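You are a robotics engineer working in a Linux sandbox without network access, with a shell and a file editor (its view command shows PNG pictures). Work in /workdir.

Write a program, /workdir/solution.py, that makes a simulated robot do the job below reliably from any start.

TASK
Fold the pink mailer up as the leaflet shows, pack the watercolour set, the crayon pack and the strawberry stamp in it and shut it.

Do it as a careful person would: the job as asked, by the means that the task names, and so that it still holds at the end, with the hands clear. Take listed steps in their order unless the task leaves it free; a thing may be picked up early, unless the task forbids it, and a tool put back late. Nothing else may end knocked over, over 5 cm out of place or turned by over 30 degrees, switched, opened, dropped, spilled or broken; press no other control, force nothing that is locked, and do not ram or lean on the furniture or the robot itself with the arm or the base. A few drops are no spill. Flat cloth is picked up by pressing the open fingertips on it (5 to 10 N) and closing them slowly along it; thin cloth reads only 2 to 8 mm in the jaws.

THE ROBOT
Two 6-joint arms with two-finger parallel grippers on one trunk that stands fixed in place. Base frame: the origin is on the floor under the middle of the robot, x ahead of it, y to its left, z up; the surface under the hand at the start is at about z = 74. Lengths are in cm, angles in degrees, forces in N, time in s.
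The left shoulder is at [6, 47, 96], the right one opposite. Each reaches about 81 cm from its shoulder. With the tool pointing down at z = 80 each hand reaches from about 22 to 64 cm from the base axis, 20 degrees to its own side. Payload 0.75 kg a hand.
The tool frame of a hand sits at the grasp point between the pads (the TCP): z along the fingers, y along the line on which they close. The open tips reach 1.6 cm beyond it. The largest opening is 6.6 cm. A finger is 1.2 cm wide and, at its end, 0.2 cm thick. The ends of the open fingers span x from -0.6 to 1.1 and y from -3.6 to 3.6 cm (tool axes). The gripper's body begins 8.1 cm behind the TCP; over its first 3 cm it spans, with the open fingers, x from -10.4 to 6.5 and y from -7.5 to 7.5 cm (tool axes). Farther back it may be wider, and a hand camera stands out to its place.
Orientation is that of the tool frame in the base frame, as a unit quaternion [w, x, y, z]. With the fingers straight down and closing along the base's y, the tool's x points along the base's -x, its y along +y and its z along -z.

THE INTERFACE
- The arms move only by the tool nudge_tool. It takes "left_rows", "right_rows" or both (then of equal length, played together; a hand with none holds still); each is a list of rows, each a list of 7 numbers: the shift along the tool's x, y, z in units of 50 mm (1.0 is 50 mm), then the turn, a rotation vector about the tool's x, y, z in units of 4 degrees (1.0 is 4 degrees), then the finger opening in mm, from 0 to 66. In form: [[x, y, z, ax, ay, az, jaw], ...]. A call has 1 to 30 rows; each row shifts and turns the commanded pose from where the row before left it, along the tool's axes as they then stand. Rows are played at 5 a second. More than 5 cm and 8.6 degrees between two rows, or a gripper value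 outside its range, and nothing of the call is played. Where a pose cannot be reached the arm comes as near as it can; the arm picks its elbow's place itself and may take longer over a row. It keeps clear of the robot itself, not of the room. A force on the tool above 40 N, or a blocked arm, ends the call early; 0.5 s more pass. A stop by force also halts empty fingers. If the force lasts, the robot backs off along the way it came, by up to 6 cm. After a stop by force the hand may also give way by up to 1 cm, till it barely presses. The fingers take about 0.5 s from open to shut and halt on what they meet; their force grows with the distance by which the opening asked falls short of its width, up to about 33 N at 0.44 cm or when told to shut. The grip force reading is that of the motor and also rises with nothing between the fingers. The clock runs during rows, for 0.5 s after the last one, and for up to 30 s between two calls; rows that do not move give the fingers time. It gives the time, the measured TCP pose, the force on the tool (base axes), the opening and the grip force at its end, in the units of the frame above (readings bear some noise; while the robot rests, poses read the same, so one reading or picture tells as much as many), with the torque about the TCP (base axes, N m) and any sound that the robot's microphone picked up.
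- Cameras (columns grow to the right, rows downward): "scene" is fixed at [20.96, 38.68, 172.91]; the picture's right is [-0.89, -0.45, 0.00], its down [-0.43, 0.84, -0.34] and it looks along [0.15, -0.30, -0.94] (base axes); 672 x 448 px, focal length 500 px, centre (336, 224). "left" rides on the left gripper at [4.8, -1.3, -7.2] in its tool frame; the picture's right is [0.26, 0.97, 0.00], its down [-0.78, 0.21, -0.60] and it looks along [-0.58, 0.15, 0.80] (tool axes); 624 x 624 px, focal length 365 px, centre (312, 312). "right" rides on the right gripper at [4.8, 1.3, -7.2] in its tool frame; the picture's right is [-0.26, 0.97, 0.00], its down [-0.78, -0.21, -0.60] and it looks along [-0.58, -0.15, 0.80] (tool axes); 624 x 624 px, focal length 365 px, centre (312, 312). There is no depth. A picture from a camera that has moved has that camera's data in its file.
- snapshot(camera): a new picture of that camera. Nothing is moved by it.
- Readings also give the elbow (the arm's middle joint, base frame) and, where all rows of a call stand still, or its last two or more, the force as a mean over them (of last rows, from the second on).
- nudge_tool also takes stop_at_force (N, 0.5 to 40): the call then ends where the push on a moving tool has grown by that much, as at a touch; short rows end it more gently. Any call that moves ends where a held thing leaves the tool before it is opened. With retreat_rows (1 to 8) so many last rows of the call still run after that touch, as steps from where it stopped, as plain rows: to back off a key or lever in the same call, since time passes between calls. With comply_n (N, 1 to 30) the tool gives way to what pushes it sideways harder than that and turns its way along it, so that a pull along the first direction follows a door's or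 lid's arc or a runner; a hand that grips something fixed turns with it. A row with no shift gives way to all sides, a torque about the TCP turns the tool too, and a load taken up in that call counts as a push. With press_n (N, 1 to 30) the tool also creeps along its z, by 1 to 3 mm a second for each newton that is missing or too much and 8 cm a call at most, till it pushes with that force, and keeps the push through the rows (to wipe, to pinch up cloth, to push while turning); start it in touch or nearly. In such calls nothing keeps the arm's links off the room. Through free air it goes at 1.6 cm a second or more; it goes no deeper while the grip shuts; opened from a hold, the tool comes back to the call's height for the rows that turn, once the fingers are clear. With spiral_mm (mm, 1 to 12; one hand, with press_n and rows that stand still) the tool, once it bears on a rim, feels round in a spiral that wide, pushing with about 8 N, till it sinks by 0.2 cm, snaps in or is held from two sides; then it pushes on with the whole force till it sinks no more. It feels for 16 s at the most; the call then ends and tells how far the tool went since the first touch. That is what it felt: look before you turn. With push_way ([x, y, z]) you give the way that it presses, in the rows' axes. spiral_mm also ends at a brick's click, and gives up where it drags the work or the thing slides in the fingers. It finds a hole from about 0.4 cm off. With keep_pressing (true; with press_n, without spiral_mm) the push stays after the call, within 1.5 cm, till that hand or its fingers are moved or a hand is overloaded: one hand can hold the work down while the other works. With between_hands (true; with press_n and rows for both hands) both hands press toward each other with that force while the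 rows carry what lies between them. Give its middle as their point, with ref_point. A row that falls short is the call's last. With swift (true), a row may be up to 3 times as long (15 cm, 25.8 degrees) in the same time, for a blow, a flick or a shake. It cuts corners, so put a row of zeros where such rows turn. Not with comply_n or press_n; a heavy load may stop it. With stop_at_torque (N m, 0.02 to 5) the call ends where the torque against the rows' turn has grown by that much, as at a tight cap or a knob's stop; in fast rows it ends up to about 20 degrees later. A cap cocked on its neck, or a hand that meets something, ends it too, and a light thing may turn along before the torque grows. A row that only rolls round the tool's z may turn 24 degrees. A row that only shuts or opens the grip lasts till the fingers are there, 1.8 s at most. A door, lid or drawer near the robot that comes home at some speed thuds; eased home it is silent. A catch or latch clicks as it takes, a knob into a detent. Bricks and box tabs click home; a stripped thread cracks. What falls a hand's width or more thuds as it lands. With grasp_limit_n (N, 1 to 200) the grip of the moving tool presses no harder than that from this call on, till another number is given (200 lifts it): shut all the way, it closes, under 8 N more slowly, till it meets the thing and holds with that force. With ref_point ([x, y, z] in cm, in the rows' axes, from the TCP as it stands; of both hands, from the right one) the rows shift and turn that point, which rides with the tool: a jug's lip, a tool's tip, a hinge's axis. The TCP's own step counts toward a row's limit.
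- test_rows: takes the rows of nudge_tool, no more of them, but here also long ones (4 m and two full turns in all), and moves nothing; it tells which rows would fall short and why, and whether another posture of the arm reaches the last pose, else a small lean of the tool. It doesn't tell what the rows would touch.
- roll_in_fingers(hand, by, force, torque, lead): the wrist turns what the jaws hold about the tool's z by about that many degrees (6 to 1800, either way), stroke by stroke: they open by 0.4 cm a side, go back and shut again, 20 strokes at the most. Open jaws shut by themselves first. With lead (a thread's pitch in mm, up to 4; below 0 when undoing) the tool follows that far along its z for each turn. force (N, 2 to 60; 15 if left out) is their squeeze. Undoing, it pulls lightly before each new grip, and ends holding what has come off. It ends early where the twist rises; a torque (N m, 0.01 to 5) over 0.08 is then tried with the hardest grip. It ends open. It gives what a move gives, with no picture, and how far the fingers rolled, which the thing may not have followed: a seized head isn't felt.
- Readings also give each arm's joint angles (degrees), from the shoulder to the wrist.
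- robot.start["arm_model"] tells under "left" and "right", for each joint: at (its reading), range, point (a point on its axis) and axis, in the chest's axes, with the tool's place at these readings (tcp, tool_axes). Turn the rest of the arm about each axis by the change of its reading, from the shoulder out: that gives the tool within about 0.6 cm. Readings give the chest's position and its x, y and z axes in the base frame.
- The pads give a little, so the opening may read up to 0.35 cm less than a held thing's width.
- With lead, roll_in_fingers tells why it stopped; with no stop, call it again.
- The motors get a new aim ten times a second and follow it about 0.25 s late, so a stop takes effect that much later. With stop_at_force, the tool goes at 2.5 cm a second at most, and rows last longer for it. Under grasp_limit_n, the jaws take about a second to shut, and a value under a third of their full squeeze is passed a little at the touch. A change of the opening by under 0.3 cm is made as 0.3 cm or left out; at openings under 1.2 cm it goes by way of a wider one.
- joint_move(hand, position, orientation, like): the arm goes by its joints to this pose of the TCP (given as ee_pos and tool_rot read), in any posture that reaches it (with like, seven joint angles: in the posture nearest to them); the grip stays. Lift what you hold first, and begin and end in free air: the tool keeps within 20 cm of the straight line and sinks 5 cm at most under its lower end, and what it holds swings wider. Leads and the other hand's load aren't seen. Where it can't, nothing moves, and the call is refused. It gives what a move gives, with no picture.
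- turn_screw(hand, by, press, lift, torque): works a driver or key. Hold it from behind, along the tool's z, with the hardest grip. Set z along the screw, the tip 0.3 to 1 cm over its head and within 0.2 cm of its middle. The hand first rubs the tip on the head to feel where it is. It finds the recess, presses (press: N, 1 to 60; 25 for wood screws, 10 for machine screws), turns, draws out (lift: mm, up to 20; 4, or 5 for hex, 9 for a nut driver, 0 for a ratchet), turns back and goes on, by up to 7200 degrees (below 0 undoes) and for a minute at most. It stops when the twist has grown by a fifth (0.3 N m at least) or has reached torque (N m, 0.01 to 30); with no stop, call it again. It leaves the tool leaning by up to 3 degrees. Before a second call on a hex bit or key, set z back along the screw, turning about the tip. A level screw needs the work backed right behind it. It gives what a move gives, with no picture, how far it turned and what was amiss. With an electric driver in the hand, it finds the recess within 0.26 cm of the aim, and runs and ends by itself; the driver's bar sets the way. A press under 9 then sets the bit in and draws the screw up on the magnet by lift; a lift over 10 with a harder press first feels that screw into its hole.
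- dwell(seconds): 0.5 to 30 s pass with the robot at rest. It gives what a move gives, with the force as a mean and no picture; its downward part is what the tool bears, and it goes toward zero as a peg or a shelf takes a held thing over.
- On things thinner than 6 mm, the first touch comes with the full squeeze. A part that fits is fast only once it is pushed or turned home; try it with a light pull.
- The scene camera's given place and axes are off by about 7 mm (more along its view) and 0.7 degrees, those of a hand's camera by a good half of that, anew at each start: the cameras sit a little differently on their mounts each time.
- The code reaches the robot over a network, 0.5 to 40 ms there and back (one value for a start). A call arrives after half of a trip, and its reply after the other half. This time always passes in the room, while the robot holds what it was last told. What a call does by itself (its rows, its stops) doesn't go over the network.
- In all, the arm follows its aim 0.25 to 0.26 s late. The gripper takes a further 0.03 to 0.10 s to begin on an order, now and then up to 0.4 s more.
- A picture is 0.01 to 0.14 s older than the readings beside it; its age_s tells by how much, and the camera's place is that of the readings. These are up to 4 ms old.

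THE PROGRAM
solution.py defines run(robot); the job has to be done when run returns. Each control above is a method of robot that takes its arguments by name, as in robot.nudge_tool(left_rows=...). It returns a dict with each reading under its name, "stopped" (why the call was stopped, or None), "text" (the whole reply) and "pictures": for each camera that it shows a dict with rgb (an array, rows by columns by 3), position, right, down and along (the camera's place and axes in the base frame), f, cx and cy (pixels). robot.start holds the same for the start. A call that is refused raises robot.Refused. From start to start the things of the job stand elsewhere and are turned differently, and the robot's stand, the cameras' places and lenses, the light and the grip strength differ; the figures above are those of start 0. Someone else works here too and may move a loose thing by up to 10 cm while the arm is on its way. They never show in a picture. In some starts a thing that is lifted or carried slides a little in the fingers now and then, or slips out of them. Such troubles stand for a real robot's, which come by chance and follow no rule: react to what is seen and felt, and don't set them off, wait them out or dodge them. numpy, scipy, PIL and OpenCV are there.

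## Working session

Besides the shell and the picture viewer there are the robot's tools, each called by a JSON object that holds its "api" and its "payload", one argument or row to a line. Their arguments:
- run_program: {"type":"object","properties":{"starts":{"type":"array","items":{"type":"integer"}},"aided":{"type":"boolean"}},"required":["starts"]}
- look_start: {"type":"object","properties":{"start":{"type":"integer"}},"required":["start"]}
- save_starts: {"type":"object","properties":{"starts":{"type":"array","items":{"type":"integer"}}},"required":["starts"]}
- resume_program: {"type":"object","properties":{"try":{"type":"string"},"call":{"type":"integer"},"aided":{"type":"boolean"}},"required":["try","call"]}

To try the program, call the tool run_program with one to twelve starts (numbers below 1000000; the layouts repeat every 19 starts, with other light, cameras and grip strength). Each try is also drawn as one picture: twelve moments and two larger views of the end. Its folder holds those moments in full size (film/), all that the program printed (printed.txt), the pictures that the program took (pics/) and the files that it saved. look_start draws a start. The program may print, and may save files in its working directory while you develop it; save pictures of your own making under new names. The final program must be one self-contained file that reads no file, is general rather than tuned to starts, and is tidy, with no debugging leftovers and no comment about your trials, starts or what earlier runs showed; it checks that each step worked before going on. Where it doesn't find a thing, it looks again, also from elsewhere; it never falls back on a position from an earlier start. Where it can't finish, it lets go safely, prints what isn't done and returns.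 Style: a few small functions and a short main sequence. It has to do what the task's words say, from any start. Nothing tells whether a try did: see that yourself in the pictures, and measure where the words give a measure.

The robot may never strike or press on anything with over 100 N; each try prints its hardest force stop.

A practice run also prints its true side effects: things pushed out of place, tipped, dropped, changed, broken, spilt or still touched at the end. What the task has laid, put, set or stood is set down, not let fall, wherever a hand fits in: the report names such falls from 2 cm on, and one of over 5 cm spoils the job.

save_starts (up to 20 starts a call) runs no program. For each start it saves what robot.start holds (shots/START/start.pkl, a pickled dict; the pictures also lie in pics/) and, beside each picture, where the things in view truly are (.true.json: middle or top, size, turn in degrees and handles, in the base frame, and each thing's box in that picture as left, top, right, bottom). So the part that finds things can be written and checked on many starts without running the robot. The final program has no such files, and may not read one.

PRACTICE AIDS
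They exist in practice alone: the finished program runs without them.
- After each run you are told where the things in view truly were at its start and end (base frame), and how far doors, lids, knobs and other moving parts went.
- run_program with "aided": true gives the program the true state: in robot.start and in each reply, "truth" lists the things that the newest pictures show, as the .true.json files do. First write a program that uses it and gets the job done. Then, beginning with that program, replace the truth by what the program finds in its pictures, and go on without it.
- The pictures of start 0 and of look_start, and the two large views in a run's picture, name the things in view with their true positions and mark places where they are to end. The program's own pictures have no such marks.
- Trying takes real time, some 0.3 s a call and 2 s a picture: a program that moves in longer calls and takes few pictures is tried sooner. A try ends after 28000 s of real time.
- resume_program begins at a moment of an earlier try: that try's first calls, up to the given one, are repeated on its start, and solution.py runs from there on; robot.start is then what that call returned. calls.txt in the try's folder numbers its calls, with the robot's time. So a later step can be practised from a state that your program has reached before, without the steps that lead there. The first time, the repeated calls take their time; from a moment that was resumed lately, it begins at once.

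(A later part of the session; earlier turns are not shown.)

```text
truly, at the start (base frame, cm): pink mailer middle [27.8, 5.0, 74.2], turned -67.0 degrees; watercolour set middle [36.2, -31.0, 75.7], turned 138.0 degrees; pink mailer inside top [28.2, 5.1, 74.3], turned -67.0 degrees; crayon pack middle [41.8, -24.2, 75.8], turned 143.0 degrees; strawberry stamp middle [30.6, -37.8, 75.8], turned 145.0 degrees; pink mailer right back ear middle [42.2, -3.6, 74.1], turned to 0.0 degrees (shut 90.0, open 0.0); prize board middle [36.2, -31.0, 74.5], turned 140.0 degrees; pink mailer right outer wall middle [33.4, -8.2, 74.2], turned to 0.0 degrees (shut 90.0, open 0.0); pink mailer back wall middle [37.1, 8.9, 74.1], turned to 0.0 degrees (shut 90.0, open 0.0); pink mailer right wall top middle [34.8, -11.6, 74.2], turned to -0.0 degrees (shut 90.0, open 0.0); pink mailer right inner wall middle [36.2, -15.0, 74.1], turned to -0.0 degrees (shut 90.0, open 0.0); pink mailer right lid wing middle [51.1, 1.4, 74.1], turned to 0.0 degrees (shut 90.0, open 0.0); pink mailer lid middle [46.2, 12.7, 74.1], turned to -0.0 degrees (shut 90.0, open 0.0); pink mailer right front ear middle [23.9, -11.3, 74.2], turned to -0.0 degrees (shut 90.0, open 0.0); pink mailer front wall middle [18.6, 1.1, 74.2], turned to -0.0 degrees (shut 90.0, open 0.0); pink mailer left back ear middle [31.8, 21.3, 74.1], turned to 0.0 degrees (shut 90.0, open 0.0)
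truly, at the end (base frame, cm): prize board middle [33.6, -30.9, 74.4], turned 151.0 degrees; pink mailer right wall top middle [39.0, -11.0, 80.9], turned to 93.4 degrees (shut 90.0, open 0.0); pink mailer left wall top middle [38.4, 10.1, 80.9], turned to 94.4 degrees (shut 90.0, open 0.0); pink mailer right outer wall middle [39.0, -11.3, 77.6], turned to 89.6 degrees (shut 90.0, open 0.0); pink mailer right inner wall middle [39.0, -10.6, 77.6], turned to 86.0 degrees (shut 90.0, open 0.0); pink mailer right lid wing middle [38.9, -9.9, 78.2], turned to 94.7 degrees (shut 90.0, open 0.0); pink mailer left outer wall middle [38.4, 10.4, 77.6], turned to 89.6 degrees (shut 90.0, open 0.0); pink mailer left inner wall middle [38.4, 9.7, 77.5], turned to 84.9 degrees (shut 90.0, open 0.0); pink mailer left lid wing middle [38.4, 9.0, 78.2], turned to 94.6 degrees (shut 90.0, open 0.0)
truly, parts that move: pink mailer right back ear turns from 90 (shut) to 0 (open) degrees: 0 at the start, -4.1 to 140.1 on the way, 89.6 at the end; pink mailer right outer wall turns from 90 (shut) to 0 (open) degrees: 0 at the start, -1.5 to 90.4 on the way, 89.6 at the end; pink mailer back wall turns from 90 (shut) to 0 (open) degrees: 0 at the start, -0.1 to 91.1 on the way, 91.1 at the end; pink mailer right wall top turns from 90 (shut) to 0 (open) degrees: -0 at the start, -1 to 99.2 on the way, 93.4 at the end; pink mailer right inner wall turns from 90 (shut) to 0 (open) degrees: -0 at the start, -0.1 to 110 on the way, 86 at the end; pink mailer right lid wing turns from 90 (shut) to 0 (open) degrees: 0 at the start, -2.6 to 163.9 on the way, 94.7 at the end; pink mailer lid turns from 90 (shut) to 0 (open) degrees: -0 at the start, -14.4 to 90.9 on the way, 90.9 at the end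; pink mailer right front ear turns from 90 (shut) to 0 (open) degrees: -0 at the start, -46.4 to 145.6 on the way, 89.6 at the end
Starting over: stopped in row 9 (left hand): the force on the tool passed its limit at 40 N (the readings are from after the stop); the commanded pose is now the measured one
The mailer is folded, packed and shut.

start 104: the program ran to its end; ended at 1256 s after 472 calls; force stops 0; side effects: none; picture: runs/113_start104/film.png
truly, at the start (base frame, cm): pink mailer middle [28.3, 14.2, 74.1], turned -80.0 degrees; watercolour set middle [45.3, -32.4, 75.7], turned -29.0 degrees; pink mailer inside top [28.7, 14.3, 74.3], turned -80.0 degrees; crayon pack middle [41.4, -40.2, 75.7], turned -24.0 degrees; strawberry stamp middle [49.2, -24.5, 75.8], turned -22.0 degrees; pink mailer right back ear middle [40.5, 2.8, 74.1], turned to 0.0 degrees (shut 90.0, open 0.0); pink mailer right outer wall middle [30.9, 0.2, 74.1], turned to 0.0 degrees (shut 90.0, open 0.0); prize board middle [45.3, -32.4, 74.4], turned -27.0 degrees; pink mailer right wall top middle [31.5, -3.5, 74.1], turned to 0.0 degrees (shut 90.0, open 0.0); pink mailer back wall middle [38.2, 16.0, 74.1], turned to -0.0 degrees (shut 90.0, open 0.0); pink mailer right inner wall middle [32.2, -7.1, 74.1], turned to 0.0 degrees (shut 90.0, open 0.0); pink mailer right front ear middle [21.0, -0.9, 74.1], turned to -0.0 degrees (shut 90.0, open 0.0); pink mailer right lid wing middle [50.2, 5.8, 74.1], turned to 0.0 degrees (shut 90.0, open 0.0); pink mailer front wall middle [18.4, 12.4, 74.1], turned to 0.0 degrees (shut 90.0, open 0.0); pink mailer lid middle [47.9, 17.8, 74.1], turned to 0.0 degrees (shut 90.0, open 0.0); pink mailer left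 back ear middle [35.6, 29.3, 74.1], turned to 0.0 degrees (shut 90.0, open 0.0)
truly, at the end (base frame, cm): prize board middle [45.3, -32.4, 74.4], turned -27.0 degrees; pink mailer right wall top middle [39.2, -11.3, 80.9], turned to 94.3 degrees (shut 90.0, open 0.0); pink mailer right outer wall middle [39.2, -11.7, 77.6], turned to 89.6 degrees (shut 90.0, open 0.0); pink mailer left wall top middle [38.0, 9.7, 80.9], turned to 94.3 degrees (shut 90.0, open 0.0); pink mailer right inner wall middle [39.2, -11.0, 77.5], turned to 85.1 degrees (shut 90.0, open 0.0); pink mailer right lid wing middle [39.1, -10.3, 78.2], turned to 94.5 degrees (shut 90.0, open 0.0); pink mailer left outer wall middle [37.9, 10.0, 77.6], turned to 89.6 degrees (shut 90.0, open 0.0); pink mailer left inner wall middle [38.0, 9.3, 77.5], turned to 85.1 degrees (shut 90.0, open 0.0); pink mailer left lid wing middle [38.0, 8.7, 78.2], turned to 93.0 degrees (shut 90.0, open 0.0)
truly, parts that move: pink mailer right back ear turns from 90 (shut) to 0 (open) degrees: 0 at the start, -4.9 to 139.1 on the way, 89.6 at the end; pink mailer right outer wall turns from 90 (shut) to 0 (open) degrees: 0 at the start, -5.7 to 90.4 on the way, 89.6 at the end; pink mailer right wall top turns from 90 (shut) to 0 (open) degrees: 0 at the start, -1 to 98.2 on the way, 94.3 at the end; pink mailer back wall turns from 90 (shut) to 0 (open) degrees: -0 at the start, -0.1 to 91.1 on the way, 91.1 at the end; pink mailer right inner wall turns from 90 (shut) to 0 (open) degrees: 0 at the start, 0 to 108.3 on the way, 85.1 at the end; pink mailer right front ear turns from 90 (shut) to 0 (open) degrees: -0 at the start, -44.9 to 139.9 on the way, 89.6 at the end; pink mailer right lid wing turns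 from 90 (shut) to 0 (open) degrees: 0 at the start, 0 to 163.3 on the way, 94.5 at the end; pink mailer front wall turns from 90 (shut) to 0 (open) degrees: 0 at the start, 0 to 151.3 on the way, 89.2 at the end
The mailer is folded, packed and shut.

start 105: the program ran to its end; ended at 1261 s after 479 calls; force stops 0; side effects: none; picture: runs/113_start105/film.png
truly, at the start (base frame, cm): pink mailer middle [26.3, 6.4, 74.1], turned -68.0 degrees; watercolour set middle [44.9, -32.8, 75.7], turned 161.0 degrees; pink mailer inside top [26.7, 6.5, 74.3], turned -68.0 degrees; crayon pack middle [47.4, -24.4, 75.7], turned 166.0 degrees; strawberry stamp middle [42.4, -41.3, 75.8], turned 168.0 degrees; prize board middle [44.9, -32.8, 74.4], turned 163.0 degrees; pink mailer right outer wall middle [31.7, -6.8, 74.1], turned to 0.0 degrees (shut 90.0, open 0.0); pink mailer right inner wall middle [34.5, -13.7, 74.1], turned to 0.0 degrees (shut 90.0, open 0.0); pink mailer back wall middle [35.7, 10.2, 74.1], turned to -0.0 degrees (shut 90.0, open 0.0); pink mailer right wall top middle [33.2, -10.3, 74.1], turned to 0.0 degrees (shut 90.0, open 0.0); pink mailer front wall middle [17.1, 2.6, 74.1], turned to 0.0 degrees (shut 90.0, open 0.0); pink mailer right back ear middle [40.6, -2.3, 74.1], turned to 0.0 degrees (shut 90.0, open 0.0); pink mailer right front ear middle [22.3, -9.9, 74.1], turned to -0.0 degrees (shut 90.0, open 0.0); pink mailer left outer wall middle [21.0, 19.6, 74.1], turned to 0.0 degrees (shut 90.0, open 0.0); pink mailer lid middle [44.8, 13.9, 74.1], turned to 0.0 degrees (shut 90.0, open 0.0); pink mailer right lid wing middle [49.6, 2.6, 74.1], turned to 0.0 degrees (shut 90.0, open 0.0)
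truly, at the end (base frame, cm): pink mailer middle [38.6, -0.5, 74.1], turned -88.0 degrees; prize board middle [44.9, -32.8, 74.4], turned 163.0 degrees; pink mailer right wall top middle [38.9, -11.1, 80.9], turned to 94.1 degrees (shut 90.0, open 0.0); pink mailer left wall top middle [38.3, 10.0, 80.9], turned to 94.4 degrees (shut 90.0, open 0.0); pink mailer right outer wall middle [38.9, -11.4, 77.6], turned to 89.6 degrees (shut 90.0, open 0.0); pink mailer right inner wall middle [38.9, -10.7, 77.6], turned to 85.3 degrees (shut 90.0, open 0.0); pink mailer right lid wing middle [38.8, -10.0, 78.2], turned to 94.9 degrees (shut 90.0, open 0.0); pink mailer left outer wall middle [38.2, 10.3, 77.6], turned to 89.6 degrees (shut 90.0, open 0.0); pink mailer left inner wall middle [38.3, 9.6, 77.5], turned to 85.0 degrees (shut 90.0, open 0.0); pink mailer left lid wing middle [38.3, 8.9, 78.2], turned to 94.9 degrees (shut 90.0, open 0.0)
truly, parts that move: pink mailer right outer wall turns from 90 (shut) to 0 (open) degrees: 0 at the start, -4.6 to 90.6 on the way, 89.6 at the end; pink mailer right inner wall turns from 90 (shut) to 0 (open) degrees: 0 at the start, 0 to 107.6 on the way, 85.3 at the end; pink mailer back wall turns from 90 (shut) to 0 (open) degrees: -0 at the start, -0.1 to 91.1 on the way, 91.1 at the end; pink mailer right wall top turns from 90 (shut) to 0 (open) degrees: 0 at the start, -0.6 to 98.5 on the way, 94.1 at the end; pink mailer front wall turns from 90 (shut) to 0 (open) degrees: 0 at the start, 0 to 150.6 on the way, 89.2 at the end; pink mailer right back ear turns from 90 (shut) to 0 (open) degrees: 0 at the start, -4.2 to 142.6 on the way, 89.6 at the end; pink mailer right front ear turns from 90 (shut) to 0 (open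) degrees: -0 at the start, -42.5 to 142.5 on the way, 89.6 at the end; pink mailer left outer wall turns from 90 (shut) to 0 (open) degrees: 0 at the start, -0.1 to 90.4 on the way, 89.6 at the end
The mailer is folded, packed and shut.

start 106: the program ran to its end; ended at 210 s after 88 calls; force stops 0; side effects: none; picture: runs/113_start106/film.png
truly, at the start (base frame, cm): pink mailer middle [32.0, -2.0, 74.2], turned -90.0 degrees; watercolour set middle [42.6, -29.1, 75.7], turned 112.0 degrees; pink mailer inside top [32.4, -2.0, 74.3], turned -90.0 degrees; crayon pack middle [50.6, -25.6, 75.8], turned 117.0 degrees; strawberry stamp middle [34.5, -32.6, 75.8], turned 119.0 degrees; prize board middle [42.6, -29.1, 74.5], turned 114.0 degrees; pink mailer right inner wall middle [32.1, -23.7, 74.2], turned to -0.0 degrees (shut 90.0, open 0.0); pink mailer right wall top middle [32.1, -20.0, 74.2], turned to -0.0 degrees (shut 90.0, open 0.0); pink mailer right back ear middle [42.0, -15.5, 74.2], turned to 0.0 degrees (shut 90.0, open 0.0); pink mailer right outer wall middle [32.0, -16.3, 74.2], turned to 0.0 degrees (shut 90.0, open 0.0); pink mailer front wall middle [22.0, -2.1, 74.2], turned to 0.0 degrees (shut 90.0, open 0.0); pink mailer left outer wall middle [31.9, 12.2, 74.2], turned to 0.0 degrees (shut 90.0, open 0.0); pink mailer left front ear middle [22.0, 11.4, 74.2], turned to -0.0 degrees (shut 90.0, open 0.0); pink mailer left wall top middle [31.9, 15.9, 74.2], turned to -0.0 degrees (shut 90.0, open 0.0); pink mailer back wall middle [42.1, -2.0, 74.1], turned to 0.0 degrees (shut 90.0, open 0.0); pink mailer left back ear middle [41.9, 11.5, 74.1], turned to 0.0 degrees (shut 90.0, open 0.0)
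truly, at the end (base frame, cm): pink mailer middle [28.9, 11.5, 74.2], turned -96.0 degrees; watercolour set middle [42.6, -28.4, 75.7], turned 109.0 degrees; pink mailer inside top [29.3, 11.5, 74.3], turned -96.0 degrees; crayon pack middle [50.8, -25.3, 75.7], turned 114.0 degrees; strawberry stamp middle [34.4, -31.5, 75.8], turned 116.0 degrees; prize board middle [42.6, -28.4, 74.4], turned 111.0 degrees; pink mailer left inner wall middle [31.2, 33.1, 74.2], turned to 0.0 degrees (shut 90.0, open 0.0); pink mailer left wall top middle [30.8, 29.4, 74.2], turned to 0.0 degrees (shut 90.0, open 0.0); pink mailer left back ear middle [40.2, 23.9, 74.2], turned to 0.0 degrees (shut 90.0, open 0.0); pink mailer left outer wall middle [30.4, 25.7, 74.2], turned to 0.0 degrees (shut 90.0, open 0.0); pink mailer left lid wing middle [50.0, 20.6, 76.2], turned to 53.7 degrees (shut 90.0, open 0.0); pink mailer left front ear middle [20.5, 26.0, 74.2], turned to 0.0 degrees (shut 90.0, open 0.0); pink mailer back wall middle [39.0, 10.5, 74.2], turned to -0.0 degrees (shut 90.0, open 0.0); pink mailer lid middle [48.8, 9.5, 74.1], turned to 0.0 degrees (shut 90.0, open 0.0); pink mailer right inner wall middle [26.7, -10.0, 74.2], turned to -0.1 degrees (shut 90.0, open 0.0)
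truly, parts that move: pink mailer right inner wall turns from 90 (shut) to 0 (open) degrees: -0 at the start, -0.1 to -0 on the way, -0.1 at the end; pink mailer right wall top turns from 90 (shut) to 0 (open) degrees: -0 at the start, -0 to -0 on the way, -0 at the end; pink mailer right back ear turns from 90 (shut) to 0 (open) degrees: 0 at the start, -0.1 to 0.2 on the way, 0.2 at the end; pink mailer right outer wall turns from 90 (shut) to 0 (open) degrees: 0 at the start, 0 to 0.1 on the way, 0 at the end; pink mailer front wall turns from 90 (shut) to 0 (open) degrees: 0 at the start, 0 to 0 on the way, 0 at the end; pink mailer left outer wall turns from 90 (shut) to 0 (open) degrees: 0 at the start, 0 to 0 on the way, 0 at the end; pink mailer left front ear turns from 90 (shut) to 0 (open) degrees: -0 at the start, -0 to -0 on the way, 0 at the end; pink mailer left wall top turns from 90 (shut) to 0 (open) degrees: -0 at the start, -0 to -0 on the way, 0 at the end
Not done: folding, packing and shutting, because pry wing with the left hand doesn't work

start 107: the program ran to its end; ended at 1379 s after 552 calls; force stops 2, the hardest at 40 N; side effects: none; picture: runs/113_start107/film.png
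truly, at the start (base frame, cm): pink mailer middle [35.2, 18.1, 74.1], turned -125.0 degrees; watercolour set middle [51.2, -25.2, 75.7], turned -76.0 degrees; pink mailer inside top [35.5, 17.8, 74.3], turned -125.0 degrees; crayon pack middle [42.7, -27.7, 75.7], turned -71.0 degrees; strawberry stamp middle [59.6, -22.8, 75.8], turned -69.0 degrees; pink mailer right outer wall middle [27.0, 6.4, 74.1], turned to 0.0 degrees (shut 90.0, open 0.0); pink mailer back wall middle [43.4, 12.3, 74.1], turned to -0.0 degrees (shut 90.0, open 0.0); pink mailer right back ear middle [35.6, 1.3, 74.1], turned to 0.0 degrees (shut 90.0, open 0.0); pink mailer right wall top middle [24.9, 3.3, 74.1], turned to 0.0 degrees (shut 90.0, open 0.0); pink mailer front wall middle [27.0, 23.8, 74.1], turned to 0.0 degrees (shut 90.0, open 0.0); pink mailer right front ear middle [19.3, 12.7, 74.1], turned to -0.0 degrees (shut 90.0, open 0.0); pink mailer right inner wall middle [22.8, 0.3, 74.1], turned to 0.0 degrees (shut 90.0, open 0.0); pink mailer right lid wing middle [44.6, -3.5, 74.1], turned to 0.0 degrees (shut 90.0, open 0.0); pink mailer lid middle [51.5, 6.6, 74.1], turned to 0.0 degrees (shut 90.0, open 0.0); pink mailer left outer wall middle [43.3, 29.7, 74.1], turned to 0.0 degrees (shut 90.0, open 0.0); prize board middle [51.2, -25.2, 74.4], turned -74.0 degrees
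truly, at the end (base frame, cm): prize board middle [51.1, -25.3, 74.4], turned -74.0 degrees; pink mailer left wall top middle [38.5, 10.8, 80.9], turned to 94.6 degrees (shut 90.0, open 0.0); pink mailer right wall top middle [40.4, -10.2, 80.9], turned to 94.0 degrees (shut 90.0, open 0.0); pink mailer left outer wall middle [38.5, 11.1, 77.6], turned to 89.6 degrees (shut 90.0, open 0.0); pink mailer left inner wall middle [38.5, 10.4, 77.5], turned to 84.8 degrees (shut 90.0, open 0.0); pink mailer left lid wing middle [38.6, 9.9, 78.2], turned to 92.7 degrees (shut 90.0, open 0.0); pink mailer right outer wall middle [40.5, -10.5, 77.6], turned to 89.6 degrees (shut 90.0, open 0.0); pink mailer right inner wall middle [40.4, -9.8, 77.6], turned to 85.4 degrees (shut 90.0, open 0.0); pink mailer right lid wing middle [40.3, -9.1, 78.2], turned to 96.6 degrees (shut 90.0, open 0.0)
truly, parts that move: pink mailer right outer wall turns from 90 (shut) to 0 (open) degrees: 0 at the start, -3.9 to 91.1 on the way, 89.6 at the end; pink mailer back wall turns from 90 (shut) to 0 (open) degrees: -0 at the start, -0.1 to 91.1 on the way, 91.1 at the end; pink mailer right back ear turns from 90 (shut) to 0 (open) degrees: 0 at the start, -3.6 to 141.9 on the way, 89.6 at the end; pink mailer right wall top turns from 90 (shut) to 0 (open) degrees: 0 at the start, -1 to 98.9 on the way, 94 at the end; pink mailer front wall turns from 90 (shut) to 0 (open) degrees: 0 at the start, 0 to 147.7 on the way, 89.2 at the end; pink mailer right front ear turns from 90 (shut) to 0 (open) degrees: -0 at the start, -30.2 to 144.9 on the way, 89.6 at the end; pink mailer right inner wall turns from 90 (shut) to 0 (open) degrees: 0 at the start, 0 to 109.5 on the way, 85.4 at the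 end; pink mailer right lid wing turns from 90 (shut) to 0 (open) degrees: 0 at the start, -4.3 to 167.2 on the way, 96.6 at the end
Starting over: stopped in row 14 (left hand): the force on the tool passed its limit at 40 N (the readings are from after the stop); the commanded pose is now the measured one
Starting over: stopped in row 8 (left hand): the force on the tool passed its limit at 40 N (the readings are from after the stop); the commanded pose is now the measured one
Starting over: the watercolour set has slipped out
The mailer is folded, packed and shut.

start 108: the program ran to its end; ended at 1265 s after 479 calls; force stops 0; side effects: none; picture: runs/113_start108/film.png
truly, at the start (base frame, cm): pink mailer middle [28.5, 3.7, 74.1], turned -68.0 degrees; watercolour set middle [32.0, -33.8, 75.7], turned -101.0 degrees; pink mailer inside top [28.8, 3.8, 74.3], turned -68.0 degrees; crayon pack middle [23.3, -32.4, 75.7], turned -96.0 degrees; strawberry stamp middle [40.7, -35.2, 75.8], turned -94.0 degrees; prize board middle [32.0, -33.8, 74.4], turned -99.0 degrees; pink mailer right outer wall middle [33.9, -9.5, 74.1], turned to 0.0 degrees (shut 90.0, open 0.0); pink mailer front wall middle [19.2, -0.1, 74.1], turned to 0.0 degrees (shut 90.0, open 0.0); pink mailer right front ear middle [24.4, -12.6, 74.1], turned to -0.0 degrees (shut 90.0, open 0.0); pink mailer right wall top middle [35.3, -13.0, 74.1], turned to 0.0 degrees (shut 90.0, open 0.0); pink mailer back wall middle [37.8, 7.5, 74.1], turned to -0.0 degrees (shut 90.0, open 0.0); pink mailer right back ear middle [42.8, -5.1, 74.1], turned to 0.0 degrees (shut 90.0, open 0.0); pink mailer right inner wall middle [36.7, -16.4, 74.1], turned to 0.0 degrees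 (shut 90.0, open 0.0); pink mailer left outer wall middle [23.1, 16.8, 74.1], turned to 0.0 degrees (shut 90.0, open 0.0); pink mailer left back ear middle [32.5, 19.9, 74.1], turned to 0.0 degrees (shut 90.0, open 0.0); pink mailer lid middle [46.9, 11.2, 74.1], turned to 0.0 degrees (shut 90.0, open 0.0)
truly, at the end (base frame, cm): pink mailer middle [38.4, -0.1, 74.1], turned -86.0 degrees; prize board middle [32.0, -33.8, 74.4], turned -99.0 degrees; pink mailer right wall top middle [39.1, -10.6, 80.9], turned to 93.6 degrees (shut 90.0, open 0.0); pink mailer left wall top middle [37.6, 10.4, 80.9], turned to 94.7 degrees (shut 90.0, open 0.0); pink mailer right outer wall middle [39.2, -10.9, 77.6], turned to 89.6 degrees (shut 90.0, open 0.0); pink mailer right inner wall middle [39.1, -10.2, 77.6], turned to 85.8 degrees (shut 90.0, open 0.0); pink mailer right lid wing middle [39.1, -9.6, 78.2], turned to 94.7 degrees (shut 90.0, open 0.0); pink mailer left outer wall middle [37.6, 10.7, 77.6], turned to 89.6 degrees (shut 90.0, open 0.0); pink mailer left inner wall middle [37.6, 10.0, 77.5], turned to 84.7 degrees (shut 90.0, open 0.0); pink mailer left lid wing middle [37.7, 9.4, 78.2], turned to 92.8 degrees (shut 90.0, open 0.0)
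truly, parts that move: pink mailer right outer wall turns from 90 (shut) to 0 (open) degrees: 0 at the start, -1 to 90.4 on the way, 89.6 at the end; pink mailer front wall turns from 90 (shut) to 0 (open) degrees: 0 at the start, 0 to 152.2 on the way, 89.2 at the end; pink mailer right front ear turns from 90 (shut) to 0 (open) degrees: -0 at the start, -48.4 to 144.1 on the way, 89.6 at the end; pink mailer right wall top turns from 90 (shut) to 0 (open) degrees: 0 at the start, -1 to 98.2 on the way, 93.6 at the end; pink mailer back wall turns from 90 (shut) to 0 (open) degrees: -0 at the start, -0.1 to 91.1 on the way, 91.1 at the end; pink mailer right back ear turns from 90 (shut) to 0 (open) degrees: 0 at the start, -6.2 to 140.4 on the way, 89.6 at the end; pink mailer right inner wall turns from 90 (shut) to 0 (open) degrees: 0 at the start, 0 to 108.4 on the way, 85.8 at the end; pink mailer left outer wall turns from 90 (shut) to 0 (open) degrees: 0 at the start, -0.1 to 90.4 on the way, 89.6 at the end
The mailer is folded, packed and shut.

start 109: the program ran to its end; ended at 1318 s after 511 calls; force stops 1, the hardest at 40 N; side effects: none; picture: runs/113_start109/film.png
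truly, at the start (base frame, cm): pink mailer middle [29.1, 3.0, 74.1], turned -109.0 degrees; watercolour set middle [39.3, -29.3, 75.7], turned -90.0 degrees; pink mailer inside top [29.5, 2.9, 74.3], turned -109.0 degrees; crayon pack middle [30.5, -29.6, 75.7], turned -85.0 degrees; strawberry stamp middle [48.1, -29.0, 75.8], turned -83.0 degrees; pink mailer back wall middle [38.6, -0.3, 74.1], turned to -0.0 degrees (shut 90.0, open 0.0); pink mailer right outer wall middle [24.4, -10.5, 74.1], turned to 0.0 degrees (shut 90.0, open 0.0); pink mailer front wall middle [19.7, 6.3, 74.1], turned to 0.0 degrees (shut 90.0, open 0.0); prize board middle [39.3, -29.3, 74.4], turned -88.0 degrees; pink mailer right back ear middle [34.0, -13.0, 74.1], turned to 0.0 degrees (shut 90.0, open 0.0); pink mailer right wall top middle [23.2, -14.0, 74.1], turned to 0.0 degrees (shut 90.0, open 0.0); pink mailer left outer wall middle [33.8, 16.4, 74.1], turned to 0.0 degrees (shut 90.0, open 0.0); pink mailer right inner wall middle [21.9, -17.5, 74.1], turned to 0.0 degrees (shut 90.0, open 0.0); pink mailer left back ear middle [43.0, 12.4, 74.1], turned to 0.0 degrees (shut 90.0, open 0.0); pink mailer lid middle [47.9, -3.6, 74.1], turned to 0.0 degrees (shut 90.0, open 0.0); pink mailer left front ear middle [24.2, 19.0, 74.1], turned to -0.0 degrees (shut 90.0, open 0.0)
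truly, at the end (base frame, cm): prize board middle [39.3, -29.3, 74.4], turned -88.0 degrees; pink mailer right wall top middle [38.8, -11.1, 80.9], turned to 93.0 degrees (shut 90.0, open 0.0); pink mailer left wall top middle [37.6, 9.9, 80.9], turned to 94.8 degrees (shut 90.0, open 0.0); pink mailer right outer wall middle [38.8, -11.5, 77.6], turned to 89.6 degrees (shut 90.0, open 0.0); pink mailer right inner wall middle [38.7, -10.8, 77.6], turned to 86.4 degrees (shut 90.0, open 0.0); pink mailer right lid wing middle [38.7, -10.1, 78.2], turned to 94.8 degrees (shut 90.0, open 0.0); pink mailer left outer wall middle [37.6, 10.2, 77.6], turned to 89.6 degrees (shut 90.0, open 0.0); pink mailer left inner wall middle [37.6, 9.5, 77.5], turned to 84.6 degrees (shut 90.0, open 0.0); pink mailer left lid wing middle [37.7, 8.9, 78.2], turned to 94.4 degrees (shut 90.0, open 0.0)
truly, parts that move: pink mailer back wall turns from 90 (shut) to 0 (open) degrees: -0 at the start, -0.1 to 91.1 on the way, 91.1 at the end; pink mailer right outer wall turns from 90 (shut) to 0 (open) degrees: 0 at the start, -1.4 to 90.5 on the way, 89.6 at the end; pink mailer front wall turns from 90 (shut) to 0 (open) degrees: 0 at the start, 0 to 150 on the way, 89.2 at the end; pink mailer right back ear turns from 90 (shut) to 0 (open) degrees: 0 at the start, -2.9 to 139.4 on the way, 89.7 at the end; pink mailer right wall top turns from 90 (shut) to 0 (open) degrees: 0 at the start, -1 to 98.1 on the way, 93 at the end; pink mailer left outer wall turns from 90 (shut) to 0 (open) degrees: 0 at the start, 0 to 90.4 on the way, 89.6 at the end; pink mailer right inner wall turns from 90 (shut) to 0 (open) degrees: 0 at the start, 0 to 109.4 on the way, 86.4 at the end; pink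 mailer left back ear turns from 90 (shut) to 0 (open) degrees: 0 at the start, -2.9 to 145.1 on the way, 89.6 at the end
Starting over: stopped in row 8 (right hand): the force on the tool passed its limit at 40 N (the readings are from after the stop); the commanded pose is now the measured one
Starting over: the watercolour set has slipped out
The mailer is folded, packed and shut.

start 110: the program ran to its end; ended at 1230 s after 466 calls; force stops 0; side effects: none; picture: runs/113_start110/film.png
truly, at the start (base frame, cm): pink mailer middle [28.7, 10.1, 74.1], turned -115.0 degrees; watercolour set middle [43.6, -28.3, 75.7], turned -104.0 degrees; pink mailer inside top [29.1, 9.9, 74.3], turned -115.0 degrees; crayon pack middle [35.0, -26.5, 75.7], turned -99.0 degrees; strawberry stamp middle [52.2, -30.1, 75.8], turned -97.0 degrees; prize board middle [43.6, -28.3, 74.4], turned -102.0 degrees; pink mailer back wall middle [37.9, 5.9, 74.1], turned to -0.0 degrees (shut 90.0, open 0.0); pink mailer right back ear middle [32.1, -6.3, 74.1], turned to 0.0 degrees (shut 90.0, open 0.0); pink mailer lid middle [46.8, 1.7, 74.1], turned to 0.0 degrees (shut 90.0, open 0.0); pink mailer right outer wall middle [22.8, -2.8, 74.1], turned to 0.0 degrees (shut 90.0, open 0.0); pink mailer right lid wing middle [41.8, -9.5, 74.1], turned to 0.0 degrees (shut 90.0, open 0.0); pink mailer right wall top middle [21.2, -6.2, 74.1], turned to 0.0 degrees (shut 90.0, open 0.0); pink mailer left back ear middle [43.4, 18.2, 74.1], turned to 0.0 degrees (shut 90.0, open 0.0); pink mailer front wall middle [19.7, 14.3, 74.1], turned to 0.0 degrees (shut 90.0, open 0.0); pink mailer right inner wall middle [19.6, -9.6, 74.1], turned to 0.0 degrees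 (shut 90.0, open 0.0); pink mailer left lid wing middle [52.1, 12.8, 74.1], turned to 0.0 degrees (shut 90.0, open 0.0)
truly, at the end (base frame, cm): pink mailer middle [38.3, -0.1, 74.1], turned -88.0 degrees; prize board middle [43.6, -28.3, 74.4], turned -102.0 degrees; pink mailer right wall top middle [38.7, -10.6, 80.9], turned to 93.5 degrees (shut 90.0, open 0.0); pink mailer left wall top middle [37.9, 10.4, 80.9], turned to 94.2 degrees (shut 90.0, open 0.0); pink mailer right outer wall middle [38.7, -10.9, 77.6], turned to 89.6 degrees (shut 90.0, open 0.0); pink mailer right inner wall middle [38.7, -10.2, 77.6], turned to 85.9 degrees (shut 90.0, open 0.0); pink mailer right lid wing middle [38.7, -9.6, 78.2], turned to 94.9 degrees (shut 90.0, open 0.0); pink mailer left outer wall middle [37.9, 10.7, 77.6], turned to 89.6 degrees (shut 90.0, open 0.0); pink mailer left inner wall middle [37.9, 10.0, 77.5], turned to 85.2 degrees (shut 90.0, open 0.0); pink mailer left lid wing middle [38.0, 9.5, 78.2], turned to 92.1 degrees (shut 90.0, open 0.0)
truly, parts that move: pink mailer back wall turns from 90 (shut) to 0 (open) degrees: -0 at the start, -0 to 91.1 on the way, 91.1 at the end; pink mailer right back ear turns from 90 (shut) to 0 (open) degrees: 0 at the start, -4.3 to 140.6 on the way, 89.6 at the end; pink mailer lid turns from 90 (shut) to 0 (open) degrees: 0 at the start, -13.3 to 90.9 on the way, 90.9 at the end; pink mailer right outer wall turns from 90 (shut) to 0 (open) degrees: 0 at the start, -1.3 to 91.7 on the way, 89.6 at the end; pink mailer right lid wing turns from 90 (shut) to 0 (open) degrees: 0 at the start, -0.9 to 163.8 on the way, 94.9 at the end; pink mailer right wall top turns from 90 (shut) to 0 (open) degrees: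 0 at the start, -1 to 98.2 on the way, 93.5 at the end; pink mailer left back ear turns from 90 (shut) to 0 (open) degrees: 0 at the start, -4.3 to 138 on the way, 89.6 at the end; pink mailer front wall turns from 90 (shut) to 0 (open) degrees: 0 at the start, 0 to 150.5 on the way, 89.2 at the end
The mailer is folded, packed and shut.

start 111: the program ran to its end; ended at 1230 s after 464 calls; force stops 0; side effects: none; picture: runs/113_start111/film.png
truly, at the start (base frame, cm): pink mailer middle [29.3, 2.2, 74.2], turned -76.0 degrees; watercolour set middle [35.6, -26.6, 75.7], turned -94.0 degrees; pink mailer inside top [29.7, 2.3, 74.3], turned -76.0 degrees; crayon pack middle [26.8, -26.2, 75.8], turned -89.0 degrees; strawberry stamp middle [44.4, -27.0, 75.8], turned -87.0 degrees; pink mailer back wall middle [39.1, 4.6, 74.2], turned to -0.0 degrees (shut 90.0, open 0.0); pink mailer right back ear middle [42.2, -8.5, 74.2], turned to -0.0 degrees (shut 90.0, open 0.0); pink mailer right outer wall middle [32.7, -11.6, 74.2], turned to 0.0 degrees (shut 90.0, open 0.0); pink mailer lid middle [48.7, 7.0, 74.2], turned to 0.0 degrees (shut 90.0, open 0.0); pink mailer front wall middle [19.6, -0.1, 74.1], turned to 0.0 degrees (shut 90.0, open 0.0); prize board middle [35.6, -26.6, 74.5], turned -92.0 degrees; pink mailer left back ear middle [35.8, 17.7, 74.2], turned to 0.0 degrees (shut 90.0, open 0.0); pink mailer right wall top middle [33.6, -15.2, 74.2], turned to -0.0 degrees (shut 90.0, open 0.0); pink mailer left outer wall middle [26.0, 16.1, 74.2], turned to -0.0 degrees (shut 90.0, open 0.0); pink mailer right lid wing middle [51.7, -4.9, 74.2], turned to 0.0 degrees (shut 90.0, open 0.0); pink mailer right front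 ear middle [22.9, -13.2, 74.1], turned to -0.0 degrees (shut 90.0, open 0.0)
truly, at the end (base frame, cm): prize board middle [35.2, -26.3, 74.4], turned -93.0 degrees; pink mailer right wall top middle [38.3, -10.5, 80.9], turned to 93.4 degrees (shut 90.0, open 0.0); pink mailer left wall top middle [37.2, 10.5, 80.9], turned to 93.8 degrees (shut 90.0, open 0.0); pink mailer right outer wall middle [38.3, -10.8, 77.6], turned to 89.6 degrees (shut 90.0, open 0.0); pink mailer left outer wall middle [37.2, 10.8, 77.6], turned to 89.6 degrees (shut 90.0, open 0.0); pink mailer right inner wall middle [38.3, -10.1, 77.6], turned to 86.0 degrees (shut 90.0, open 0.0); pink mailer right lid wing middle [38.2, -9.5, 78.2], turned to 95.0 degrees (shut 90.0, open 0.0); pink mailer left inner wall middle [37.2, 10.1, 77.6], turned to 85.6 degrees (shut 90.0, open 0.0); pink mailer left lid wing middle [37.3, 9.6, 78.2], turned to 92.7 degrees (shut 90.0, open 0.0)
truly, parts that move: pink mailer back wall turns from 90 (shut) to 0 (open) degrees: -0 at the start, -0.1 to 91.1 on the way, 91.1 at the end; pink mailer right back ear turns from 90 (shut) to 0 (open) degrees: -0 at the start, -5.5 to 142.4 on the way, 89.6 at the end; pink mailer right outer wall turns from 90 (shut) to 0 (open) degrees: 0 at the start, -3.4 to 90.6 on the way, 89.6 at the end; pink mailer lid turns from 90 (shut) to 0 (open) degrees: 0 at the start, 0 to 90.9 on the way, 90.9 at the end; pink mailer front wall turns from 90 (shut) to 0 (open) degrees: 0 at the start, 0 to 151.5 on the way, 89.2 at the end; pink mailer left back ear turns from 90 (shut) to 0 (open) degrees: 0 at the start, -5.5 to 139.6 on the way, 89.8 at the end; pink mailer right wall top turns from 90 (shut) to 0 (open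) degrees: -0 at the start, -1 to 98.9 on the way, 93.4 at the end; pink mailer left outer wall turns from 90 (shut) to 0 (open) degrees: -0 at the start, -0.1 to 90.4 on the way, 89.6 at the end
The mailer is folded, packed and shut.
```

View /workdir/runs/113_start106/film.png

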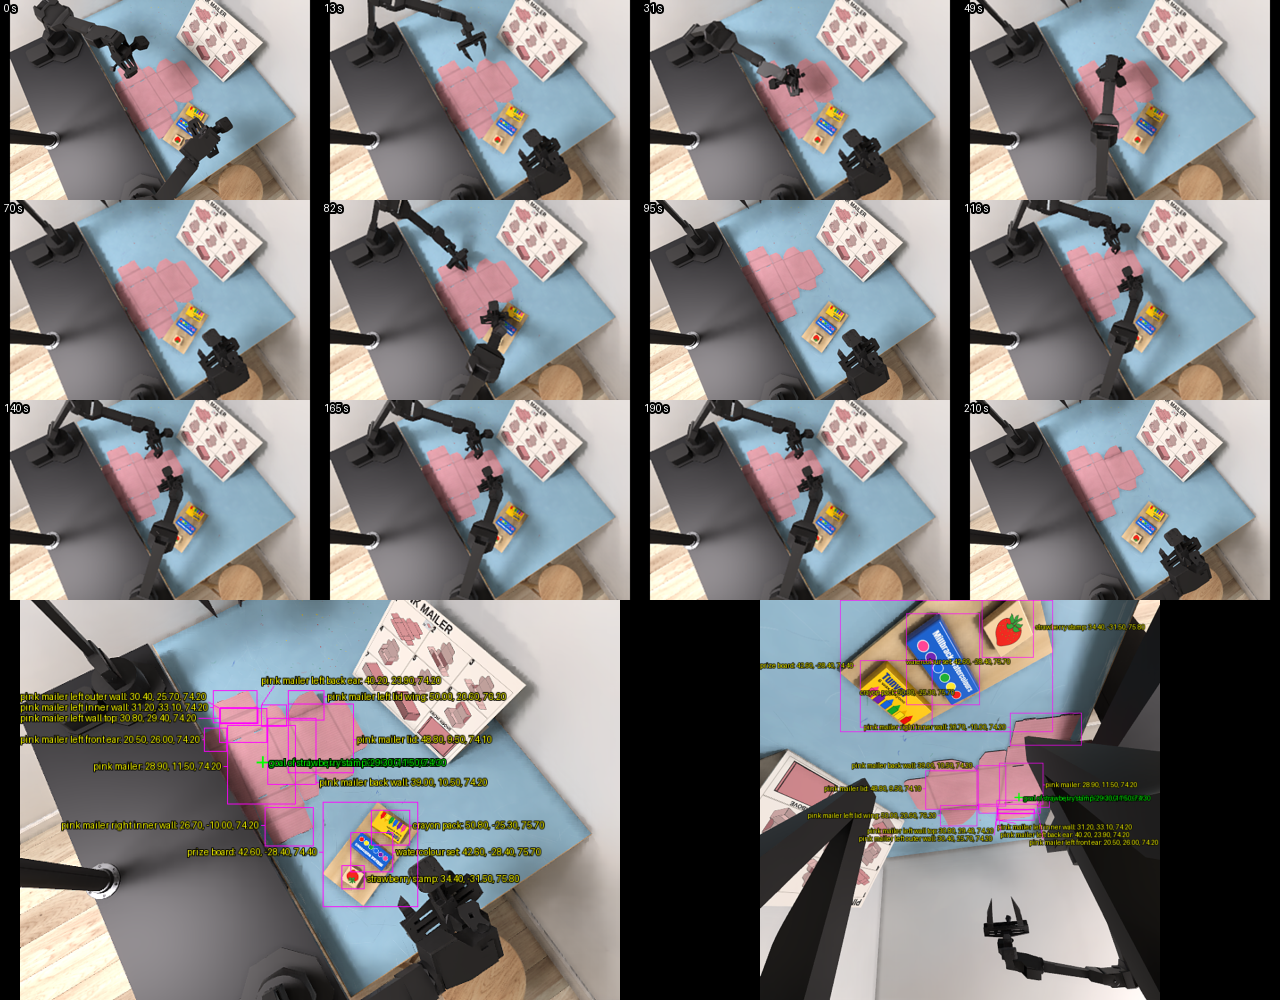

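```bash
cd /workdir && ls runs/113_start106 runs/113_start106/pics | head -60; tail -30 runs/113_start106/calls.txt | cut -c1-150; cat dev/devlib.py | head -120
```

```text
runs/113_start106:
calls.txt
film
film.png
pics
printed.txt
solution.py

runs/113_start106/pics:
000_left.json
000_left.png
000_right.json
000_right.png
000_scene.json
000_scene.png
005_scene.json
005_scene.png
009_left.json
009_left.png
012_left.json
012_left.png
014_left.json
014_left.png
016_left.json
016_left.png
019_left.json
019_left.png
021_left.json
021_left.png
024_left.json
024_left.png
027_left.json
027_left.png
031_right.json
031_right.png
034_right.json
034_right.png
036_right.json
036_right.png
039_right.json
039_right.png
041_right.json
041_right.png
044_right.json
044_right.png
046_right.json
046_right.png
049_right.json
049_right.png
050_scene.json
050_scene.png
061_scene.json
061_scene.png
062_left.json
062_left.png
063_right.json
063_right.png
077_scene.json
077_scene.png
078_left.json
59 127.3 s snapshot
60 131.5 s nudge_tool
61 133.9 s nudge_tool
62 140.4 s nudge_tool
63 141.8 s nudge_tool
64 144.3 s dwell
65 148.6 s nudge_tool
66 152.4 s nudge_tool
67 152.4 s snapshot
68 152.4 s snapshot
69 156.5 s nudge_tool
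70 158.8 s nudge_tool
71 165.4 s nudge_tool
72 166.4 s nudge_tool
73 168.9 s dwell
74 173.2 s nudge_tool
75 176.9 s nudge_tool
76 177.0 s snapshot
77 177.0 s snapshot
78 181.1 s nudge_tool
79 183.7 s nudge_tool
80 190.3 s nudge_tool
81 191.2 s nudge_tool
82 193.7 s dwell
83 198.0 s nudge_tool
84 201.6 s nudge_tool
85 201.6 s snapshot
86 201.6 s snapshot
87 207.1 s nudge_tool
88 210.1 s nudge_tool

import pickle, os, sys, time
np.set_printoptions(precision=2, suppress=True, linewidth=200)
class Counted:
    def __init__(self, robot, n=0):
        self._r, self.n, self.start, self.Refused = robot, n, robot.start, robot.Refused
    def __getattr__(self, name):
        f = getattr(self._r, name)
        def g(**k):
            self.n += 1
            return f(**k)
        return g
def checkpoint(tag, rig, mailer, **extra):
    d = dict(arms=[dict(a.__dict__) for a in rig.arms], rig={k: v for k, v in rig.__dict__.items() if k not in ('robot', 'left', 'right', 'arms', 'views', 'reply', 'm')}, mailer=dict(mailer.__dict__), n=rig.robot.n, extra=extra)
    pickle.dump(d, open(f'ck_{tag}.pkl', 'wb')); print('CHECKPOINT', tag, 'call', rig.robot.n)
def restore(robot, path):
    d = pickle.load(open(path, 'rb'))
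    rig = Rig.__new__(Rig); rig.clicks = 0; rig.__dict__.update(d['rig']); rig.robot = Counted(robot, d['n']) if robot else None
    rig.arms = []
    for a in d['arms']:
        arm = Arm.__new__(Arm); arm.push = np.zeros(3); arm.vigour = 1.0; arm.__dict__.update(a); rig.arms.append(arm)
    rig.left, rig.right = rig.arms
    m = Mailer(0, 0, 0); m.__dict__.update(d['mailer']); m.state = {('tabs', 1): 0, ('tabs', -1): 0, **m.state}
    return rig, m
def overlay(view, mailer, name=None):
    im = view.rgb.copy()
    for o in mailer.outlines():
        o = in_front(o, view)
        if len(o) > 2: cv2.polylines(im, [np.round(np.clip(view.project(o), -3e3, 3e3) * 8).astype(np.int32)], True, (0, 255, 0), 1, cv2.LINE_AA, 3)
    if name: cv2.imwrite(name, im[..., ::-1])
    return im
def dump_views(name, views, mailer):
    pickle.dump(([dict({k: v for k, v in v.__dict__.items() if k not in ('rig', 'arm')}, armname=v.arm.name if v.arm else None) for v in views], dict(mailer.state)), open(name, 'wb'))
def load_views(name, rig):
    ds, st = pickle.load(open(name, 'rb')); out = []
    for d in ds:
        v = View.__new__(View); v.__dict__.update(d); v.rig = rig; v.arm = getattr(rig, d['armname']) if d['armname'] else None; out.append(v)
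    m = Mailer(0, 0, 0); m.state.update(st)
    return out, m
def short(n):
    w = n.replace('pink mailer', '').split()
    return ''.join(x[0] for x in w).upper() if len(w) > 1 else (w[0] if w else 'box')
KEYS = {'front ear': 'front ear', 'back ear': 'back ear', 'lid wing': 'wing', 'outer wall': 'outer', 'wall top': 'top', 'inner wall': 'inner'}
def true_state(T, yaw0):
    st = {}; axis = {}; piv = {}; cen = {}
    for t in T:
        if t['name'] == 'pink mailer': st.update(x=t['centre'][0], y=t['centre'][1], yaw=wrap(t['yaw'] + 90), tilt=t['tilt'])
        if 'now' in t and t['name'].startswith('pink'):
            w = t['name'].replace('pink mailer ', '').split(); s = {'left': 1, 'right': -1}.get(w[0])
            key = (KEYS[' '.join(w[1:])], s) if s else {'front wall': 'front', 'back wall': 'back', 'lid': 'lid'}.get(' '.join(w), 'tuck')
            st[key] = t['now']; axis[key] = np.array(t['axis']) * (s or 1); piv[key] = np.array(t['pivot']); cen[key] = np.array(t['centre'])
    Tm = rot(Z, st.get('yaw', yaw0))
    def elev(name):
        for s in (1, -1):
            if (name, s) in axis: a = Tm.T @ axis[name, s]; return np.degrees(np.arctan2(a[2], a[0]))
    if 'back' not in st and elev('back ear') is not None: st['back'] = elev('back ear')
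    if 'front' not in st and elev('front ear') is not None: st['front'] = -elev('front ear')
    if 'lid' not in st and 'back' in st and elev('wing') is not None: st['lid'] = wrap(elev('wing') - st['back'])
    for s in (1, -1):
        for k in ('top', 'inner'):
            if (k, s) in piv and ('outer', s) not in st and k == 'top' and 'x' in st:
                a = Tm.T @ (piv[k, s] - (st['x'], st['y'], 74.15)); st['outer', s] = np.degrees(np.arctan2(a[2], a[1] * s - 10.83))
    return st
def show(st):
    n = lambda k: k if isinstance(k, str) else 'LR'[k[1] < 0] + ''.join(w[0] for w in k[0].split())
    return ' '.join(f"{n(k)}={v:.{1 if k in ('x', 'y') else 0}f}" for k, v in st.items() if abs(v) > 2.5 or k in ('x', 'y', 'yaw'))
def truth(rig, tag='', *arms):
    T = []
    if globals().get('QUIET'): return
    for a in arms or (None,): v = View(rig, a); T += rig.truth or []
    st = true_state(T, rig.m.state['yaw']); rig.true = st
    print(f'[{tag}] #{rig.robot.n}', show({k: st[k] for k in ['x', 'y', 'yaw', 'tilt', *PANELS] if k in st and (k in rig.m.loose or k not in PANELS or abs(st[k] - 90) > 6)}))
    return v
def where(rig, mailer, tag='', *arms):
    o, T = mailer.frame()
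    print(f'  ({tag})', *[f"{a.name[0]} miss {(T.T @ (a.pose()[0] - a.goal()[0])).round(1)} {np.linalg.norm(to_rotvec(a.pose()[1].T @ a.goal()[1])):.0f}deg F {a.force.round()} w {a.width}" for a in arms or rig.arms])
def tipat(arm, m, finger=0):
    o, T = m.frame(); p, R = arm.pose()
    return T.T @ (p + R @ vec(0.25, finger * arm.width / 2, 1.6) - o)
def relook(rig, m, tag='', arms=(None,), extra={}):
    v = truth(rig, tag, *arms[::-1])
    m.state.update({k: x for k, x in rig.true.items() if k != 'tilt'})
    e = fit_mailer([v], m, {'x': 1, 'y': 1, 'yaw': 3, **extra}, (12, 8, 4))
    print('    fit', len(e), np.median(np.abs(e)).round(2), np.round([m.state[k] for k in ('x', 'y', 'yaw', *extra)], 2))
    return v
STATES = {}
def _state(rig):
    import copy
    return copy.deepcopy(dict(arms=[dict(a.__dict__) for a in rig.arms], rig={k: v for k, v in rig.__dict__.items() if k not in ('robot', 'left', 'right', 'arms', 'views', 'reply', 'm', 'truth')}, mailer=dict(rig.m.__dict__), n=rig.robot.n))
def _save(rig):
    if getattr(rig, 'm', None) is not None and hasattr(rig.robot, 'n'):
        STATES[rig.robot.n] = _state(rig); pickle.dump(STATES, open('states.pkl', 'wb'))
_play = Rig.play
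def _play2(self, tracks, **o):
    _save(self); r = _play(self, tracks, **o); _save(self); return r
Rig.play = _play2
def at(robot, name, n):
    """state of try `name` after call n"""
    S = pickle.load(open(f'/workdir/runs/{name}/states.pkl', 'rb'))
    k = max(k for k in S if k <= n); d = S[k]; d['n'] = n; print('resumed from state', k, 'at call', n)
    pickle.dump(d, open('/tmp/_ck.pkl', 'wb'))
    rig, m = restore(robot, '/tmp/_ck.pkl'); STATES.update({j: s for j, s in S.items() if j < k})
    return rig, m
_restore = restore
def restore(robot, path):
    rig, m = _restore(robot, path); rig.m = m; return rig, m

_update = Rig.update
def _update2(self, reply):
    _update(self, reply)
    for l in reply['text'].split('\n'):
        if any(w in l for w in ('sound', 'click', 'heard', 'thud', 'microphone')): print('  SOUND', self.robot.n if hasattr(self.robot, 'n') else '', l[:150])
Rig.update = _update2
def record(rig, m, views, creases):
    rig_prior[:] = [dict(m.state), creases, time.process_time()]
rig_prior = []
def report(rig, m, views, errors, creases):
    st = true_state([t for v in views for t in v.truth or []], m.state['yaw']); rig.true = st; rig.truth = [t for v in views for t in v.truth or []]
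    n = lambda k: k if isinstance(k, str) else 'LR'[k[1] < 0] + ''.join(w[0] for w in k[0].split())
    keys = [k for k in ('x', 'y', 'yaw', *PANELS) if k in PLACE or k in m.loose and (abs(m.state[k]) > 6 or abs(st.get(k, 0)) > 6 or k in rig_prior[1]) or k not in m.loose and abs(st.get(k, m.state[k]) - m.state[k]) > 6]
```

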